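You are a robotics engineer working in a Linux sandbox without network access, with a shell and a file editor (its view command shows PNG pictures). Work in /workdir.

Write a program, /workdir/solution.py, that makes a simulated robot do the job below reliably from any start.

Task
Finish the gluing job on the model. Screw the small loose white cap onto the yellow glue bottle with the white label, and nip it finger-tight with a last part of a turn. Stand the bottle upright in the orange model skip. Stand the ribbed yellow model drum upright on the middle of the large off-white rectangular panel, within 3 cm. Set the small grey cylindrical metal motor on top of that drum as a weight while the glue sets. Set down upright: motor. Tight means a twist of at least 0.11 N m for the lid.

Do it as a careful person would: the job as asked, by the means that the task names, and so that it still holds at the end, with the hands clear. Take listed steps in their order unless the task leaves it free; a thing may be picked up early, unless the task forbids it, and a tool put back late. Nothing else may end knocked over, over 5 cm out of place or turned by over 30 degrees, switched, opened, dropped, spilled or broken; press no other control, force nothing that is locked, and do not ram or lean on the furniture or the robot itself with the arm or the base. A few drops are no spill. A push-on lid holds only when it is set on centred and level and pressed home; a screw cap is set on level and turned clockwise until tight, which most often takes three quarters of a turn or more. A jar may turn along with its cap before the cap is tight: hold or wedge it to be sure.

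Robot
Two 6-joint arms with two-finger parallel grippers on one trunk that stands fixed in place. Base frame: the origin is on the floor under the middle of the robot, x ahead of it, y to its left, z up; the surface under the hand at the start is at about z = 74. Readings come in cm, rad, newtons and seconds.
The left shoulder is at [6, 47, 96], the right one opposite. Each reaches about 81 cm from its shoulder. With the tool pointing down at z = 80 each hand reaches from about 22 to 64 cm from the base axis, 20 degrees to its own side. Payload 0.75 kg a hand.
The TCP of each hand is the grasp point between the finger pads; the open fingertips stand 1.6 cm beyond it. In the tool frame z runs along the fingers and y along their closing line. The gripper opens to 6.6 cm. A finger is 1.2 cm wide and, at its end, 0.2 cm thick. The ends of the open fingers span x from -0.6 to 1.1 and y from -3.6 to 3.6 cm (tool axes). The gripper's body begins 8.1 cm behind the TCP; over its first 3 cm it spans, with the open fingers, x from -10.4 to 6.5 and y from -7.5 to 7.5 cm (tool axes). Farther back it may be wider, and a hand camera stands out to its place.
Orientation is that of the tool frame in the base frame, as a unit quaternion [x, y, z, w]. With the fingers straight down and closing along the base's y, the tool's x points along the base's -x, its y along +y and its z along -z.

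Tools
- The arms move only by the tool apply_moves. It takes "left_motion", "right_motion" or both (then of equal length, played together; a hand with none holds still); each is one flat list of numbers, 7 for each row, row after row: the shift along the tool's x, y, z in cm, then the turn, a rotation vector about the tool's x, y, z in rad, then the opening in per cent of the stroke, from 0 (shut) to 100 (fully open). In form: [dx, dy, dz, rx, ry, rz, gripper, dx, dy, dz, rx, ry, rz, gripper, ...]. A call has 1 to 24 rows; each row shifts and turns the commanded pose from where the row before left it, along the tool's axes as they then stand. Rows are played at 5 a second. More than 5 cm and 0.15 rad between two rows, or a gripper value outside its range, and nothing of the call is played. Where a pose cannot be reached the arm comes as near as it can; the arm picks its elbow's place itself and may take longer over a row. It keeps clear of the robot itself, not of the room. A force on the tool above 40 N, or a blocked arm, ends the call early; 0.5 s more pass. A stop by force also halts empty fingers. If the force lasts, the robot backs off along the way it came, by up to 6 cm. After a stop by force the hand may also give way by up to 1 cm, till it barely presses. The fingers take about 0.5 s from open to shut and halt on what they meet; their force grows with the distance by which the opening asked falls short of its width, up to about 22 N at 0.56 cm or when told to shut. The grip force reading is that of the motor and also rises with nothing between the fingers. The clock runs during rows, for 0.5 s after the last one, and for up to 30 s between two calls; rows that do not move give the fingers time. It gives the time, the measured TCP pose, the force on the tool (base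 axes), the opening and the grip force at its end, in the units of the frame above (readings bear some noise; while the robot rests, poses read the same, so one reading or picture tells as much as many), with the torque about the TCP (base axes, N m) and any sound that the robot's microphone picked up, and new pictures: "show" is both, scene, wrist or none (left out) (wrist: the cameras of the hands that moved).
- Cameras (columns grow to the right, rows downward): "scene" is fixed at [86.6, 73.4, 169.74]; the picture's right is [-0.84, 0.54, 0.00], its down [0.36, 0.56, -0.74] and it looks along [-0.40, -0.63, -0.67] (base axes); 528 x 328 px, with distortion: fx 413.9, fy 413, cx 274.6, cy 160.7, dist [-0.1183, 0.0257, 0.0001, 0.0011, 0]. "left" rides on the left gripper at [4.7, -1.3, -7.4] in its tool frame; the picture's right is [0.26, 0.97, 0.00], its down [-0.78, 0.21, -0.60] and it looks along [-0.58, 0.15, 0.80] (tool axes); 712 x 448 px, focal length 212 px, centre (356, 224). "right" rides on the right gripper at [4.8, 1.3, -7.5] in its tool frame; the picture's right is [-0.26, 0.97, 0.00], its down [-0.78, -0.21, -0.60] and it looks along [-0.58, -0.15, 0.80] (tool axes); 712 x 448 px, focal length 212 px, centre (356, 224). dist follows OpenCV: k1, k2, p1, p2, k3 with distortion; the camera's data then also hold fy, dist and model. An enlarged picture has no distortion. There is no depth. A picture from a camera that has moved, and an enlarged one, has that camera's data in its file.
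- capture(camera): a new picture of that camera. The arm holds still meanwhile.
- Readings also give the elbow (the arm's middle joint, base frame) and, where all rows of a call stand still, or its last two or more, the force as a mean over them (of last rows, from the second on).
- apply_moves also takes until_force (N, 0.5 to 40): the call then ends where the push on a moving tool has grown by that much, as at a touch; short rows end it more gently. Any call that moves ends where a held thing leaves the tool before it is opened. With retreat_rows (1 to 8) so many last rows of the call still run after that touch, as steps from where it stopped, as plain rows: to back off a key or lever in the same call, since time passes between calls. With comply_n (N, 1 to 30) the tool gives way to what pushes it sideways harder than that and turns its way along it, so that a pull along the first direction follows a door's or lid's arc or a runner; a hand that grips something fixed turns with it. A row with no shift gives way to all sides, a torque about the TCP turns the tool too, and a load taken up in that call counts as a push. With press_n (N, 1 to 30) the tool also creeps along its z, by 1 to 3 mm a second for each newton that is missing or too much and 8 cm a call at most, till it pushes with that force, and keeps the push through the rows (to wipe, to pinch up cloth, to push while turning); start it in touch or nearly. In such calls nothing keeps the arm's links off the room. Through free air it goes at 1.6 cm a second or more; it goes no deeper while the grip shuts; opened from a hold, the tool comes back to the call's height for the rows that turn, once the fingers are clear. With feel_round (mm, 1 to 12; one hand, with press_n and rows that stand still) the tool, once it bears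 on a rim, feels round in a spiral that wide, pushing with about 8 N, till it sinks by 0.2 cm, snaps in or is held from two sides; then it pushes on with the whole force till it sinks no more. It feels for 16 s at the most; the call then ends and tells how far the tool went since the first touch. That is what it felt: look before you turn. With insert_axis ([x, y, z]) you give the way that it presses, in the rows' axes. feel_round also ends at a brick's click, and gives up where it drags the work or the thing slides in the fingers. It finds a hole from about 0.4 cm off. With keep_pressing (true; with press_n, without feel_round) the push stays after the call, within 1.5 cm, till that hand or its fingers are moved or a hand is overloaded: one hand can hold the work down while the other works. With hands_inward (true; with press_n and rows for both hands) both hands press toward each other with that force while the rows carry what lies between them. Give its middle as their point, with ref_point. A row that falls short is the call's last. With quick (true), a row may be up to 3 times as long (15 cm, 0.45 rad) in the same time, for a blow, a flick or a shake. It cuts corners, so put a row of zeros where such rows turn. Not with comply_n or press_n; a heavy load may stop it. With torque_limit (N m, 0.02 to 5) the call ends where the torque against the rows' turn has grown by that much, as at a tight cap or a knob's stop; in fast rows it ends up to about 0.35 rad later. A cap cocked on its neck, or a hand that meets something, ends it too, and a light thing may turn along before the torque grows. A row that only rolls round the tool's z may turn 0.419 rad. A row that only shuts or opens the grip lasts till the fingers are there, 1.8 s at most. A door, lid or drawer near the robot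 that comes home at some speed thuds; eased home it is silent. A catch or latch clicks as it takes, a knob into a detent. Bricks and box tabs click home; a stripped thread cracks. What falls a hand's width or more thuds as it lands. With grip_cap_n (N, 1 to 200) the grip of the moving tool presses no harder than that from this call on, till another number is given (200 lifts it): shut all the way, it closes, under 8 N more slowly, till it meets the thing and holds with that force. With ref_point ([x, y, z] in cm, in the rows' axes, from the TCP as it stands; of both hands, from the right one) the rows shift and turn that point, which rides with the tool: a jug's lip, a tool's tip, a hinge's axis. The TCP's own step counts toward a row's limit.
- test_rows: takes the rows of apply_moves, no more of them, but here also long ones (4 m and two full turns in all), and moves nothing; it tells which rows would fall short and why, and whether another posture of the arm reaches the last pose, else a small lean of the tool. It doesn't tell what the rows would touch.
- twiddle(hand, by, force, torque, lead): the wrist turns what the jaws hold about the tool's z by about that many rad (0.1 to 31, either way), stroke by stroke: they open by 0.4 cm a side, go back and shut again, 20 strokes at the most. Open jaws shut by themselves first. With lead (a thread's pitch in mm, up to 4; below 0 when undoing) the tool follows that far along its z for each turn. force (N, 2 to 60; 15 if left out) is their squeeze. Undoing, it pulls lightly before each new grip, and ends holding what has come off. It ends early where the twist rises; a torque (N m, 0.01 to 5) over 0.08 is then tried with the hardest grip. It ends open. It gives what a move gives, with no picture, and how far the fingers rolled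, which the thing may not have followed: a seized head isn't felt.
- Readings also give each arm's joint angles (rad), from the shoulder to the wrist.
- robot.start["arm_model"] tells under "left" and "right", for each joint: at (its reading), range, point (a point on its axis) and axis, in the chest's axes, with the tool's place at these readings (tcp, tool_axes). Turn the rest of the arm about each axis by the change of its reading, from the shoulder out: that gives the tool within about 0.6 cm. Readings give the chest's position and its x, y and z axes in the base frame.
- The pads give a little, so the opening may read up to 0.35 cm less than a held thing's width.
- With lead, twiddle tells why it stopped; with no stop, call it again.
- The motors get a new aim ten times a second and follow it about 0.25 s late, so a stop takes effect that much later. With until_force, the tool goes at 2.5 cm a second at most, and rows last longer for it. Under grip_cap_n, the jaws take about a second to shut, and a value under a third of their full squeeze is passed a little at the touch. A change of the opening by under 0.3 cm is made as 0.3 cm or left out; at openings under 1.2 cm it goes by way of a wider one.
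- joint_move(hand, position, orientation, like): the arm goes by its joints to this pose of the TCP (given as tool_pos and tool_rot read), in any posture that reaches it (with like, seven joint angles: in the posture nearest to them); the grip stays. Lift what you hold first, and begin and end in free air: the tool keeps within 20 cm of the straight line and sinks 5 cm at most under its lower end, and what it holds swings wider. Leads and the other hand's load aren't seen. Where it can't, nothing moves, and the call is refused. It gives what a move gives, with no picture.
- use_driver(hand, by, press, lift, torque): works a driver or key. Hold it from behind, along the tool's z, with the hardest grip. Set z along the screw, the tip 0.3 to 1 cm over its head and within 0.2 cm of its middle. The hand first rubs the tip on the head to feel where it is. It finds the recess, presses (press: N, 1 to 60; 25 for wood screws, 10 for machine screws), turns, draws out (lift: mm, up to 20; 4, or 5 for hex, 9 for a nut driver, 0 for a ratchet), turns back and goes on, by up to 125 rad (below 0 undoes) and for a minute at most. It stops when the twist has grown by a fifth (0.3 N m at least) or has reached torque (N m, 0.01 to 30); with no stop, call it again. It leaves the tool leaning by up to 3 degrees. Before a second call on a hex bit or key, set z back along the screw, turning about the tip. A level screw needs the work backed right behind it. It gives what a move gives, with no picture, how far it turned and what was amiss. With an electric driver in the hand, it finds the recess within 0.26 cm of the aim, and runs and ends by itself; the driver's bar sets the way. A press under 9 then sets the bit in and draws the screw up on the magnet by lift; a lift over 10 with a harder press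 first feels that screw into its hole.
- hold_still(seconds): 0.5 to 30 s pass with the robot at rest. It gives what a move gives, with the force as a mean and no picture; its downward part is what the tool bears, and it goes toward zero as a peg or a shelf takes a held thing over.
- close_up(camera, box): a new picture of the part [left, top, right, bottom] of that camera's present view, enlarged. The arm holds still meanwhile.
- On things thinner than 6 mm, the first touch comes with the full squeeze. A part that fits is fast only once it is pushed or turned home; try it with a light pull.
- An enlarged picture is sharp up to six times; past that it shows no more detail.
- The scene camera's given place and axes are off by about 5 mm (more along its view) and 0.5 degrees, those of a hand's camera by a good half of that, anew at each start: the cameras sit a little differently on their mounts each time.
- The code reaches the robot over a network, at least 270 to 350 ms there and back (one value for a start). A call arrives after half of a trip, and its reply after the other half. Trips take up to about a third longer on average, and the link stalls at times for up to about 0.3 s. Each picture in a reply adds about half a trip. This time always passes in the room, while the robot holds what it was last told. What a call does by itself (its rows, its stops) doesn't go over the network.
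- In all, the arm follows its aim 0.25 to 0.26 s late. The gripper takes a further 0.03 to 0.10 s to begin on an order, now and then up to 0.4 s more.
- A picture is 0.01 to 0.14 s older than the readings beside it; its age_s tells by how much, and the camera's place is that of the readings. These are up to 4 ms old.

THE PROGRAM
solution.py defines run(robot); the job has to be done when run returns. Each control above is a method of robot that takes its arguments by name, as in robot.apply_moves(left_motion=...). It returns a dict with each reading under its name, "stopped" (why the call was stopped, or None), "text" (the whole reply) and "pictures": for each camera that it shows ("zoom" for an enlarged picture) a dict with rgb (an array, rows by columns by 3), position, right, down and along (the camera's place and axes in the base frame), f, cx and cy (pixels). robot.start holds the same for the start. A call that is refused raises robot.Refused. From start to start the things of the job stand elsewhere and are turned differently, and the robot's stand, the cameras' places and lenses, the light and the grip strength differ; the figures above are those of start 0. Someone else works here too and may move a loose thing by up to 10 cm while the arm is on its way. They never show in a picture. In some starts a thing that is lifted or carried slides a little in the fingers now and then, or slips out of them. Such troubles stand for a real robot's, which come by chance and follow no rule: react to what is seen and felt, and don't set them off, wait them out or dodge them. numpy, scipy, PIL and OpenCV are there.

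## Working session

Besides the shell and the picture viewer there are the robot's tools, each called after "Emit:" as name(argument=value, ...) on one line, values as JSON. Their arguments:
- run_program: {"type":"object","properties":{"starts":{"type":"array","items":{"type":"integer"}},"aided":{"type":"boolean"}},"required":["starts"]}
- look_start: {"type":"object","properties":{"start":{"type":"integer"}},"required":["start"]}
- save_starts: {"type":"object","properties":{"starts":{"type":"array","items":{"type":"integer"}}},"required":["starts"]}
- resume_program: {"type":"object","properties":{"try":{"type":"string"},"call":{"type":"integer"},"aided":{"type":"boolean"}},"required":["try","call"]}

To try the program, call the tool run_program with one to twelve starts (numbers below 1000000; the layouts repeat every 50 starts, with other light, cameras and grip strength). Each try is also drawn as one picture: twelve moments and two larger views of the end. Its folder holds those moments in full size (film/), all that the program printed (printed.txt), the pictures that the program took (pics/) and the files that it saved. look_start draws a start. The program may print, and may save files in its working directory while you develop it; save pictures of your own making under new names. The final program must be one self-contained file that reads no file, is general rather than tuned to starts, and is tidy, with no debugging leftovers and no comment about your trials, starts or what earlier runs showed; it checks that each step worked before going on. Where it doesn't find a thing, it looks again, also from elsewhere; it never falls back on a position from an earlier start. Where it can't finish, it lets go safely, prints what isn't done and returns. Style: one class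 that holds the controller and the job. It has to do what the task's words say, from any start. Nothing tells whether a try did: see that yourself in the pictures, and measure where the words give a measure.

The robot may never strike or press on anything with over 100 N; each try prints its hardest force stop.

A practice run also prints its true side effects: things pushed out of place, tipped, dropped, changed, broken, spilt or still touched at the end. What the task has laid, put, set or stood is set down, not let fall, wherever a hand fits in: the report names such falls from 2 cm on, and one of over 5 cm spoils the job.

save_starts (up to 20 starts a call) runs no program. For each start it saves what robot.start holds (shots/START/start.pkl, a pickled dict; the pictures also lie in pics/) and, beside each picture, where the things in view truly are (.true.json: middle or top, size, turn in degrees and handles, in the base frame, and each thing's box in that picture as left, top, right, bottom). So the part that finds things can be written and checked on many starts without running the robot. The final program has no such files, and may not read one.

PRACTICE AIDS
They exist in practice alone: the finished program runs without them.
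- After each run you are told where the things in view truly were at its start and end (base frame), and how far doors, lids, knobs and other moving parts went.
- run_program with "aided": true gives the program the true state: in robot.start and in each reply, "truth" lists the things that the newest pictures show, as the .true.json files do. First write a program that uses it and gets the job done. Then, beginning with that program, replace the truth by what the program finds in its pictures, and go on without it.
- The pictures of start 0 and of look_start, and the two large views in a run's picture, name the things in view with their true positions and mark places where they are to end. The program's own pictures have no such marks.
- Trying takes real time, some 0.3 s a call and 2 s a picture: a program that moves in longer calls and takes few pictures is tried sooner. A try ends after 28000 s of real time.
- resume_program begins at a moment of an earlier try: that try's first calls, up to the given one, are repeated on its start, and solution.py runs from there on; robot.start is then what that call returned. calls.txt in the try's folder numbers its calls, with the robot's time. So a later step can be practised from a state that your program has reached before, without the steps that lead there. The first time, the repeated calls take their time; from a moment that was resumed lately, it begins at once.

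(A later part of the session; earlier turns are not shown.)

Emit:
run_program(starts=[40,41,42,43,44,45,46,47,48,49])

```text
start 40: the program ran to its end; ended at 403 s after 230 calls; force stops 0; side effects: none; picture: runs/080_start40/film.png
truly, at the start (base frame, cm): glue bottle middle [41.0, -15.8, 78.9], turned -105.0 degrees; model skip middle [53.0, -19.5, 76.3], turned 0.0 degrees; yellow model drum middle [22.8, -11.6, 77.1], turned -84.0 degrees; spare floor panel middle [35.5, 16.3, 74.4], turned -78.0 degrees; drive motor middle [35.1, -1.2, 76.8], turned -117.0 degrees; lid middle [44.0, 2.0, 74.8], turned -90.0 degrees; paint brush middle [61.4, 9.1, 74.5], turned 5.0 degrees; yellow duster middle [62.3, -4.4, 74.0], its own corners [[52.3, 6.0, 74.1], [51.7, -13.8, 74.1], [71.6, -14.4, 74.2], [72.2, 5.3, 74.1]], 100% lying open; paint stirrer middle [64.1, 13.4, 74.4], turned -10.0 degrees; stray screw middle [48.2, -25.7, 74.2], turned -106.0 degrees; cup of nuts middle [65.5, -18.5, 77.0], turned -90.0 degrees
truly, at the end (base frame, cm): glue bottle middle [52.9, -19.5, 79.3], turned -117.0 degrees; model skip middle [53.0, -19.5, 76.3], turned 0.0 degrees; yellow model drum middle [35.4, 16.2, 77.9], turned -173.0 degrees; spare floor panel middle [35.5, 16.3, 74.4], turned -78.0 degrees; drive motor middle [35.5, 16.1, 83.9], turned -104.0 degrees; near cab door middle [22.5, -74.5, 89.9], turned to 0.0 degrees (shut 0.0, open 80.0); spare wheel middle [52.0, -44.5, 75.1], turned -90.0 degrees; stray screw middle [48.2, -25.7, 74.2], turned -106.0 degrees; loading ramp middle [52.0, 47.7, 74.6], turned -90.0 degrees; lid middle [52.9, -19.5, 83.7], turned -76.0 degrees; far cab door middle [39.9, -74.5, 89.9],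 turned to 0.0 degrees (shut 0.0, open 80.0); green battery middle [53.0, -55.0, 75.0], turned -86.0 degrees; stray screw middle [48.0, 15.5, 74.2], turned -35.0 degrees; truck front wheels middle [31.2, -76.5, 78.3], turned to -0.0 degrees (shut 0.0, open 360.0); model timber middle [58.5, -33.8, 74.7], turned -85.0 degrees; model truck middle [31.2, -95.7, 88.5], turned -90.0 degrees
truly, parts that move: near cab door turns from 0 (shut) to 80 (open) degrees: 0 at the start, 0 to 0 on the way, 0 at the end; far cab door turns from 0 (shut) to 80 (open) degrees: 0 at the start, 0 to 0 on the way, 0 at the end; truck front wheels turns from 0 (shut) to 360 (open) degrees: -0 at the start, -0 to -0 on the way, -0 at the end

start 41: the program ran to its end; ended at 439 s after 251 calls; force stops 0; side effects: none; picture: runs/080_start41/film.png
truly, at the start (base frame, cm): glue bottle middle [43.8, -4.1, 78.9], turned -112.0 degrees; model skip middle [58.0, -14.5, 76.3], turned 0.0 degrees; yellow model drum middle [36.6, -5.8, 77.1], turned -53.0 degrees; spare floor panel middle [36.9, 13.0, 74.4], turned 175.0 degrees; drive motor middle [27.6, -3.5, 76.8], turned -105.0 degrees; lid middle [49.0, 7.0, 74.8], turned -90.0 degrees; stray screw middle [53.0, 20.5, 74.2], turned -35.0 degrees; stray screw middle [53.2, -20.7, 74.2], turned -106.0 degrees; model timber middle [63.5, -28.8, 74.7], turned -85.0 degrees; model timber middle [66.0, -22.5, 74.7], turned -104.0 degrees; spare wheel middle [57.0, -39.5, 75.1], turned -90.0 degrees; paint brush middle [66.4, 14.1, 74.5], turned 5.0 degrees; model timber middle [65.0, -31.0, 74.7], turned -86.0 degrees; cup of nuts middle [70.5, -13.5, 77.0], turned -90.0 degrees; paint stirrer middle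 [69.1, 18.4, 74.4], turned -10.0 degrees; yellow duster middle [67.3, 0.6, 74.0], its own corners [[57.3, 11.0, 74.1], [56.7, -8.8, 74.1], [76.6, -9.4, 74.2], [77.2, 10.3, 74.1]], 100% lying open
truly, at the end (base frame, cm): glue bottle middle [57.9, -14.5, 79.3], turned -130.0 degrees; model skip middle [58.0, -14.5, 76.3], turned 0.0 degrees; yellow model drum middle [37.1, 12.7, 77.9], turned -39.0 degrees; spare floor panel middle [36.9, 13.0, 74.4], turned 175.0 degrees; drive motor middle [37.1, 12.9, 83.9], turned -87.0 degrees; near cab door middle [27.5, -69.5, 89.9], turned to 0.0 degrees (shut 0.0, open 80.0); far cab door middle [44.9, -69.5, 89.9], turned to 0.0 degrees (shut 0.0, open 80.0); stray screw middle [51.4, 39.3, 74.2], turned -111.0 degrees; truck front wheels middle [36.2, -71.5, 78.3], turned to -0.0 degrees (shut 0.0, open 360.0); model truck middle [36.2, -90.7, 88.5], turned -90.0 degrees; stray screw middle [54.1, -33.1, 74.2], turned 20.0 degrees; spare wheel middle [57.0, -39.5, 75.1], turned -90.0 degrees; green battery middle [58.0, -50.0, 75.0], turned -86.0 degrees; stray screw middle [53.0, 20.5, 74.2], turned -35.0 degrees; stray screw middle [53.2, -20.7, 74.2], turned -106.0 degrees; loading ramp middle [57.0, 52.7, 74.6], turned -90.0 degrees
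truly, parts that move: near cab door turns from 0 (shut) to 80 (open) degrees: 0 at the start, 0 to 0 on the way, 0 at the end; far cab door turns from 0 (shut) to 80 (open) degrees: 0 at the start, 0 to 0 on the way, 0 at the end; truck front wheels turns from 0 (shut) to 360 (open) degrees: -0 at the start, -0 to -0 on the way, -0 at the end

start 42: the program ran to its end; ended at 438 s after 259 calls; force stops 0; side effects: none; picture: runs/080_start42/film.png
truly, at the start (base frame, cm): glue bottle middle [45.5, -7.6, 78.9], turned -41.0 degrees; model skip middle [53.0, -19.5, 76.3], turned 0.0 degrees; yellow model drum middle [37.0, -13.7, 77.1], turned -95.0 degrees; spare floor panel middle [40.9, 21.3, 74.4], turned -93.0 degrees; drive motor middle [26.3, -5.3, 76.8], turned -26.0 degrees; lid middle [44.0, 2.0, 74.8], turned -90.0 degrees; stray screw middle [48.0, 15.5, 74.2], turned -35.0 degrees; stray screw middle [49.1, -38.1, 74.2], turned 20.0 degrees; spare wheel middle [52.0, -44.5, 75.1], turned -90.0 degrees; model timber middle [58.5, -33.8, 74.7], turned -85.0 degrees; model timber middle [61.0, -27.5, 74.7], turned -104.0 degrees; model timber middle [60.0, -36.0, 74.7], turned -86.0 degrees; cup of nuts middle [65.5, -18.5, 77.0], turned -90.0 degrees; paint brush middle [61.4, 9.1, 74.5], turned 5.0 degrees; model pallet middle [62.5, -45.5, 74.5], turned -99.0 degrees; green battery middle [53.0, -55.0, 75.0], turned -86.0 degrees
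truly, at the end (base frame, cm): glue bottle middle [53.0, -19.5, 79.3], turned -55.0 degrees; model skip middle [53.0, -19.5, 76.3], turned 0.0 degrees; yellow model drum middle [41.1, 21.3, 77.9], turned -57.0 degrees; spare floor panel middle [40.9, 21.3, 74.4], turned -93.0 degrees; drive motor middle [41.3, 21.3, 83.9], turned 52.0 degrees; stray screw middle [46.4, 34.3, 74.2], turned -111.0 degrees; near cab door middle [22.5, -74.5, 89.9], turned to 0.0 degrees (shut 0.0, open 80.0); spare wheel middle [52.0, -44.5, 75.1], turned -90.0 degrees; stray screw middle [48.2, -25.7, 74.2], turned -106.0 degrees; loading ramp middle [52.0, 47.7, 74.6], turned -90.0 degrees; lid middle [53.0, -19.5, 83.7], turned -127.0 degrees; far cab door middle [39.9, -74.5, 89.9], turned to 0.0 degrees (shut 0.0, open 80.0); green battery middle [53.0, -55.0, 75.0], turned -86.0 degrees; stray screw middle [48.0, 15.5, 74.2], turned -35.0 degrees; truck front wheels middle [31.2, -76.5, 78.3], turned to -0.0 degrees (shut 0.0, open 360.0); model timber middle [58.5, -33.8, 74.7], turned -85.0 degrees
truly, parts that move: near cab door turns from 0 (shut) to 80 (open) degrees: 0 at the start, 0 to 0 on the way, 0 at the end; far cab door turns from 0 (shut) to 80 (open) degrees: 0 at the start, 0 to 0 on the way, 0 at the end; truck front wheels turns from 0 (shut) to 360 (open) degrees: -0 at the start, -0 to -0 on the way, -0 at the end

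start 43: the program ran to its end; ended at 465 s after 263 calls; force stops 0; side effects: none; picture: runs/080_start43/film.png
truly, at the start (base frame, cm): glue bottle middle [38.3, -7.1, 78.9], turned -28.0 degrees; model skip middle [58.0, -19.5, 76.3], turned 0.0 degrees; yellow model drum middle [43.7, -28.4, 77.1], turned 10.0 degrees; spare floor panel middle [34.2, 23.2, 74.4], turned -178.0 degrees; drive motor middle [27.0, 3.7, 76.8], turned 19.0 degrees; lid middle [49.0, 2.0, 74.8], turned -90.0 degrees; paint brush middle [66.4, 9.1, 74.5], turned 5.0 degrees; paint stirrer middle [69.1, 13.4, 74.4], turned -10.0 degrees; yellow duster middle [67.3, -4.4, 74.0], its own corners [[57.3, 6.0, 74.1], [56.7, -13.8, 74.1], [76.6, -14.4, 74.2], [77.2, 5.3, 74.1]], 100% lying open
truly, at the end (base frame, cm): glue bottle middle [57.9, -19.4, 79.3], turned -48.0 degrees; model skip middle [58.0, -19.5, 76.3], turned 0.0 degrees; yellow model drum middle [34.4, 22.8, 77.9], turned 70.0 degrees; spare floor panel middle [34.2, 23.2, 74.4], turned -177.0 degrees; drive motor middle [34.7, 22.9, 83.9], turned 43.0 degrees; near cab door middle [27.5, -74.5, 89.9], turned to 0.0 degrees (shut 0.0, open 80.0); stray screw middle [54.1, -38.1, 74.2], turned 20.0 degrees; stray screw middle [53.2, -25.7, 74.2], turned -106.0 degrees; spare wheel middle [57.0, -44.5, 75.1], turned -90.0 degrees; far cab door middle [44.9, -74.5, 89.9], turned to 0.0 degrees (shut 0.0, open 80.0); loading ramp middle [57.0, 47.7, 74.6], turned -90.0 degrees; lid middle [57.9, -19.4, 83.7], turned -38.0 degrees; truck front wheels middle [36.2, -76.5, 78.3], turned to -0.0 degrees (shut 0.0, open 360.0); green battery middle [58.0, -55.0, 75.0], turned -86.0 degrees
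truly, parts that move: near cab door turns from 0 (shut) to 80 (open) degrees: 0 at the start, 0 to 0 on the way, 0 at the end; far cab door turns from 0 (shut) to 80 (open) degrees: 0 at the start, 0 to 0 on the way, 0 at the end; truck front wheels turns from 0 (shut) to 360 (open) degrees: -0 at the start, -0 to -0 on the way, -0 at the end

start 44: the program ran to its end; ended at 469 s after 272 calls; force stops 0; side effects: none; picture: runs/080_start44/film.png
truly, at the start (base frame, cm): glue bottle middle [46.5, -19.1, 78.9], turned 12.0 degrees; model skip middle [58.0, -19.5, 76.3], turned 0.0 degrees; yellow model drum middle [47.2, -27.8, 77.1], turned 111.0 degrees; spare floor panel middle [40.3, 17.5, 74.4], turned 164.0 degrees; drive motor middle [41.6, 0.6, 76.8], turned 146.0 degrees; lid middle [49.0, 2.0, 74.8], turned -90.0 degrees; paint brush middle [66.4, 9.1, 74.5], turned 5.0 degrees; spare wheel middle [57.0, -44.5, 75.1], turned -90.0 degrees; yellow duster middle [67.3, -4.4, 74.0], its own corners [[57.3, 6.0, 74.1], [56.7, -13.8, 74.1], [76.6, -14.4, 74.2], [77.2, 5.3, 74.1]], 100% lying open; model timber middle [63.5, -33.8, 74.7], turned -85.0 degrees; model timber middle [66.0, -27.5, 74.7], turned -104.0 degrees; paint stirrer middle [69.1, 13.4, 74.4], turned -10.0 degrees; model timber middle [65.0, -36.0, 74.7], turned -86.0 degrees
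truly, at the end (base frame, cm): glue bottle middle [57.9, -19.4, 79.3], turned 0.0 degrees; model skip middle [58.0, -19.5, 76.3], turned 0.0 degrees; yellow model drum middle [40.6, 17.2, 77.9], turned 171.0 degrees; spare floor panel middle [40.3, 17.5, 74.4], turned 164.0 degrees; drive motor middle [40.6, 17.3, 83.9], turned 158.0 degrees; near cab door middle [27.5, -74.5, 89.9], turned to 0.0 degrees (shut 0.0, open 80.0); stray screw middle [51.4, 34.3, 74.2], turned -111.0 degrees; far cab door middle [44.9, -74.5, 89.9], turned to 0.0 degrees (shut 0.0, open 80.0); spare wheel middle [57.0, -44.5, 75.1], turned -90.0 degrees; stray screw middle [53.2, -25.7, 74.2], turned -106.0 degrees; loading ramp middle [57.0, 47.7, 74.6], turned -90.0 degrees; lid middle [57.9, -19.4, 83.7], turned 85.0 degrees; truck front wheels middle [36.2, -76.5, 78.3], turned to -0.0 degrees (shut 0.0, open 360.0); green battery middle [58.0, -55.0, 75.0], turned -86.0 degrees; model truck middle [36.2, -95.7, 88.5], turned -90.0 degrees
truly, parts that move: far cab door turns from 0 (shut) to 80 (open) degrees: 0 at the start, 0 to 0 on the way, 0 at the end; truck front wheels turns from 0 (shut) to 360 (open) degrees: -0 at the start, -0 to -0 on the way, -0 at the end; near cab door turns from 0 (shut) to 80 (open) degrees: 0 at the start, 0 to 0 on the way, 0 at the end

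start 45: the program ran to its end; ended at 471 s after 278 calls; force stops 0; side effects: none; picture: runs/080_start45/film.png
truly, at the start (base frame, cm): glue bottle middle [45.0, -8.4, 78.9], turned -10.0 degrees; model skip middle [58.0, -24.5, 76.3], turned 0.0 degrees; yellow model drum middle [39.7, -27.7, 77.1], turned 56.0 degrees; spare floor panel middle [42.1, 16.3, 74.4], turned -87.0 degrees; drive motor middle [41.7, -2.3, 76.8], turned -180.0 degrees; lid middle [49.0, -3.0, 74.8], turned -90.0 degrees; model timber middle [66.0, -32.5, 74.7], turned -104.0 degrees; model timber middle [63.5, -38.8, 74.7], turned -85.0 degrees
truly, at the end (base frame, cm): glue bottle middle [57.9, -24.5, 79.3], turned -47.0 degrees; model skip middle [58.0, -24.5, 76.3], turned 0.0 degrees; yellow model drum middle [42.4, 16.1, 77.9], turned 106.0 degrees; spare floor panel middle [42.1, 16.3, 74.4], turned -87.0 degrees; drive motor middle [42.3, 16.1, 83.9], turned -166.0 degrees; stray screw middle [51.4, 29.3, 74.2], turned -111.0 degrees; stray screw middle [53.2, -30.7, 74.2], turned -106.0 degrees; near cab door middle [27.5, -79.5, 89.9], turned to 0.0 degrees (shut 0.0, open 80.0); lid middle [57.9, -24.5, 83.7], turned -86.0 degrees; loading ramp middle [57.0, 42.7, 74.6], turned -90.0 degrees; spare wheel middle [57.0, -49.5, 75.1], turned -90.0 degrees
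truly, parts that move: near cab door turns from 0 (shut) to 80 (open) degrees: 0 at the start, 0 to 0 on the way, 0 at the end

start 46: the program ran to its end; ended at 454 s after 264 calls; force stops 0; side effects: none; picture: runs/080_start46/film.png
truly, at the start (base frame, cm): glue bottle middle [50.6, -21.1, 78.9], turned -92.0 degrees; model skip middle [63.0, -24.5, 76.3], turned 0.0 degrees; yellow model drum middle [41.6, -22.9, 77.1], turned 178.0 degrees; spare floor panel middle [40.9, 15.6, 74.4], turned -155.0 degrees; drive motor middle [34.9, -2.1, 76.8], turned 161.0 degrees; lid middle [54.0, -3.0, 74.8], turned -90.0 degrees; paint brush middle [71.4, 4.1, 74.5], turned 5.0 degrees
truly, at the end (base frame, cm): glue bottle middle [63.1, -24.3, 79.3], turned -102.0 degrees; model skip middle [63.0, -24.5, 76.3], turned 0.0 degrees; yellow model drum middle [41.2, 15.5, 77.9], turned -152.0 degrees; spare floor panel middle [40.9, 15.6, 74.4], turned -155.0 degrees; drive motor middle [41.1, 15.7, 83.9], turned 180.0 degrees; near cab door middle [32.5, -79.5, 89.9], turned to 0.0 degrees (shut 0.0, open 80.0); stray screw middle [58.2, -30.7, 74.2], turned -106.0 degrees; lid middle [63.1, -24.3, 83.7], turned -64.0 degrees
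truly, parts that move: near cab door turns from 0 (shut) to 80 (open) degrees: 0 at the start, 0 to 0 on the way, 0 at the end

start 47: the program ran to its end; ended at 463 s after 264 calls; force stops 0; side effects: none; picture: runs/080_start47/film.png
truly, at the start (base frame, cm): glue bottle middle [46.4, -9.2, 78.9], turned 11.0 degrees; model skip middle [58.0, -19.5, 76.3], turned 0.0 degrees; yellow model drum middle [40.7, -16.9, 77.1], turned 39.0 degrees; spare floor panel middle [37.7, 22.4, 74.4], turned -126.0 degrees; drive motor middle [39.7, -7.7, 76.8], turned 95.0 degrees; lid middle [49.0, 2.0, 74.8], turned -90.0 degrees; stray screw middle [53.0, 15.5, 74.2], turned -35.0 degrees; spare wheel middle [57.0, -44.5, 75.1], turned -90.0 degrees; model timber middle [63.5, -33.8, 74.7], turned -85.0 degrees; model timber middle [66.0, -27.5, 74.7], turned -104.0 degrees; model timber middle [65.0, -36.0, 74.7], turned -86.0 degrees; cup of nuts middle [70.5, -18.5, 77.0], turned -90.0 degrees; paint brush middle [66.4, 9.1, 74.5], turned 5.0 degrees; green battery middle [58.0, -55.0, 75.0], turned -86.0 degrees
truly, at the end (base frame, cm): glue bottle middle [57.9, -19.4, 79.3], turned 10.0 degrees; model skip middle [58.0, -19.5, 76.3], turned 0.0 degrees; yellow model drum middle [37.7, 22.2, 77.9], turned 82.0 degrees; spare floor panel middle [37.7, 22.4, 74.4], turned -126.0 degrees; drive motor middle [37.7, 22.1, 83.9], turned 117.0 degrees; near cab door middle [27.5, -74.5, 89.9], turned to 0.0 degrees (shut 0.0, open 80.0); stray screw middle [51.4, 34.3, 74.2], turned -111.0 degrees; far cab door middle [44.9, -74.5, 89.9], turned to 0.0 degrees (shut 0.0, open 80.0); spare wheel middle [57.0, -44.5, 75.1], turned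 -90.0 degrees; stray screw middle [53.2, -25.7, 74.2], turned -106.0 degrees; lid middle [57.9, -19.4, 83.7], turned 114.0 degrees; loading ramp middle [57.0, 47.7, 74.6], turned -90.0 degrees; truck front wheels middle [36.2, -76.5, 78.3], turned to -0.0 degrees (shut 0.0, open 360.0); model truck middle [36.2, -95.7, 88.5], turned -90.0 degrees; green battery middle [58.0, -55.0, 75.0], turned -86.0 degrees
truly, parts that move: near cab door turns from 0 (shut) to 80 (open) degrees: 0 at the start, 0 to 0 on the way, 0 at the end; far cab door turns from 0 (shut) to 80 (open) degrees: 0 at the start, 0 to 0 on the way, 0 at the end; truck front wheels turns from 0 (shut) to 360 (open) degrees: -0 at the start, -0 to -0 on the way, -0 at the end

start 48: the program ran to its end; ended at 585 s after 335 calls; force stops 0; side effects: none; picture: runs/080_start48/film.png
truly, at the start (base frame, cm): glue bottle middle [42.5, -3.3, 78.9], turned 178.0 degrees; model skip middle [58.0, -19.5, 76.3], turned 0.0 degrees; yellow model drum middle [48.8, -8.8, 77.1], turned -33.0 degrees; spare floor panel middle [42.1, 17.8, 74.4], turned 177.0 degrees; drive motor middle [37.1, 6.7, 76.8], turned -12.0 degrees; lid middle [49.0, 2.0, 74.8], turned -90.0 degrees
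truly, at the end (base frame, cm): glue bottle middle [58.6, -19.1, 79.3], turned -174.0 degrees; model skip middle [58.0, -19.5, 76.3], turned 0.0 degrees; yellow model drum middle [42.2, 17.7, 77.9], turned 8.0 degrees; spare floor panel middle [42.1, 17.8, 74.4], turned 177.0 degrees; drive motor middle [42.3, 17.8, 83.9], turned 30.0 degrees; near cab door middle [27.5, -74.5, 89.9], turned to 0.0 degrees (shut 0.0, open 80.0); stray screw middle [51.4, 34.3, 74.2], turned -111.0 degrees; far cab door middle [44.9, -74.5, 89.9], turned to 0.0 degrees (shut 0.0, open 80.0); stray screw middle [53.2, -25.7, 74.2], turned -106.0 degrees; spare wheel middle [57.0, -44.5, 75.1], turned -90.0 degrees; loading ramp middle [57.0, 47.7, 74.6], turned -90.0 degrees; lid middle [58.6, -19.1, 83.7], turned -101.0 degrees; truck front wheels middle [36.2, -76.5, 78.3], turned to -0.0 degrees (shut 0.0, open 360.0)
truly, parts that move: far cab door turns from 0 (shut) to 80 (open) degrees: 0 at the start, 0 to 0 on the way, 0 at the end; truck front wheels turns from 0 (shut) to 360 (open) degrees: -0 at the start, -0 to -0 on the way, -0 at the end; near cab door turns from 0 (shut) to 80 (open) degrees: 0 at the start, 0 to 0 on the way, 0 at the end
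Setback: the left arm stopped: stopped in row 8 (left hand): the held thing left the tool; the commanded pose is now the measured one
Setback: the left arm stopped: stopped in row 6 (left hand): the held thing left the tool; the commanded pose is now the measured one

start 49: the program ran to its end; ended at 574 s after 319 calls; force stops 1, the hardest at 40 N; side effects: none; picture: runs/080_start49/film.png
truly, at the start (base frame, cm): glue bottle middle [32.3, -3.4, 78.9], turned 117.0 degrees; model skip middle [53.0, -19.5, 76.3], turned 0.0 degrees; yellow model drum middle [42.4, -16.9, 77.1], turned 175.0 degrees; spare floor panel middle [37.3, 23.3, 74.4], turned -3.0 degrees; drive motor middle [23.9, 10.0, 76.8], turned -28.0 degrees; lid middle [44.0, 2.0, 74.8], turned -90.0 degrees; stray screw middle [48.2, -25.7, 74.2], turned -106.0 degrees; stray screw middle [48.0, 15.5, 74.2], turned -35.0 degrees; stray screw middle [49.1, -38.1, 74.2], turned 20.0 degrees; model timber middle [58.5, -33.8, 74.7], turned -85.0 degrees; model timber middle [61.0, -27.5, 74.7], turned -104.0 degrees; spare wheel middle [52.0, -44.5, 75.1], turned -90.0 degrees; model timber middle [60.0, -36.0, 74.7], turned -86.0 degrees; cup of nuts middle [65.5, -18.5, 77.0], turned -90.0 degrees; paint brush middle [61.4, 9.1, 74.5], turned 5.0 degrees; yellow duster middle [62.3, -4.4, 74.0], its own corners [[52.3, 6.0, 74.1], [51.7, -13.8, 74.1], [71.6, -14.4, 74.2], [72.2, 5.3, 74.1]], 100% lying open
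truly, at the end (base frame, cm): glue bottle middle [52.9, -19.3, 79.3], turned 89.0 degrees; model skip middle [53.0, -19.5, 76.3], turned 0.0 degrees; yellow model drum middle [37.4, 23.3, 77.9], turned -139.0 degrees; spare floor panel middle [37.3, 23.3, 74.4], turned -3.0 degrees; drive motor middle [37.4, 23.3, 83.9], turned 7.0 degrees; stray screw middle [46.4, 34.3, 74.2], turned -111.0 degrees; near cab door middle [22.5, -74.5, 89.9], turned to 0.0 degrees (shut 0.0, open 80.0); spare wheel middle [52.0, -44.5, 75.1], turned -90.0 degrees; stray screw middle [48.2, -25.7, 74.2], turned -106.0 degrees; far cab door middle [39.9, -74.5, 89.9], turned to 0.0 degrees (shut 0.0, open 80.0); loading ramp middle [52.0, 47.7, 74.6], turned -90.0 degrees; lid middle [52.9, -19.3, 83.7], turned 125.0 degrees; green battery middle [53.0, -55.0, 75.0], turned -86.0 degrees; truck front wheels middle [31.2, -76.5, 78.3], turned to -0.0 degrees (shut 0.0, open 360.0); stray screw middle [48.0, 15.5, 74.2], turned -35.0 degrees; model timber middle [58.5, -33.8, 74.7], turned -85.0 degrees
truly, parts that move: near cab door turns from 0 (shut) to 80 (open) degrees: 0 at the start, 0 to 0 on the way, 0 at the end; truck front wheels turns from 0 (shut) to 360 (open) degrees: -0 at the start, -0 to -0 on the way, -0 at the end; far cab door turns from 0 (shut) to 80 (open) degrees: 0 at the start, 0 to 0 on the way, 0 at the end
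Setback: the left arm stopped: stopped in row 3 (left hand): the force on the tool passed its limit at 40 N (the readings are from after the stop); the commanded pose is now the measured one
Setback: the motor has slid in the fingers
Setback: the motor has been moved
```

```bash
cd /workdir; python endview.py v/end.png runs/080_start40:53,-19.5 runs/080_start41:58,-14.5 runs/080_start42:53,-19.5 runs/080_start43:58,-19.5 runs/080_start44:58,-19.5 runs/080_start45:58,-24.5 runs/080_start46:63,-24.5 runs/080_start47:58,-19.5 runs/080_start48:58,-19.5 runs/080_start49:53,-19.5; ls runs/080_start48 runs/080_start49; grep -n -iE "stop|left the tool" runs/080_start48/calls.txt | cut -c1-260; echo; grep -n -iE "stop|left the tool" runs/080_start49/calls.txt | cut -c1-260; head -5 runs/080_start49/calls.txt | cut -c1-300; cat nips.py
```

```text
runs/080_start48:
calls.txt
film
film.png
pics
printed.txt
solution.py

runs/080_start49:
calls.txt
film
film.png
pics
printed.txt
solution.py

1 3.1 s apply_moves
2 5.8 s apply_moves
3 9.1 s apply_moves
4 9.5 s capture
5 11.9 s apply_moves
import glob,re,sys
for f in sorted(glob.glob(sys.argv[1]+'/log.txt')):
    L=[l for l in open(f) if l.startswith('    roll ')]
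    P=[(float(re.search(r'roll (\S+)',l)[1]),'stop' in l,float(re.search(r' T (\S+)',l)[1]),float(re.search(r'\[\s*(\S+?)\.',l)[1]),float(re.search(r'grip (\S+)',l)[1])) for l in L]
    if P: print(f[5:-8],'g%.0f'%P[-1][4],' '.join(('S' if s else 'F' if a>1 else '')+'%d@%d'%(100*t,-c) for a,s,t,c,g in P if g>10))
```

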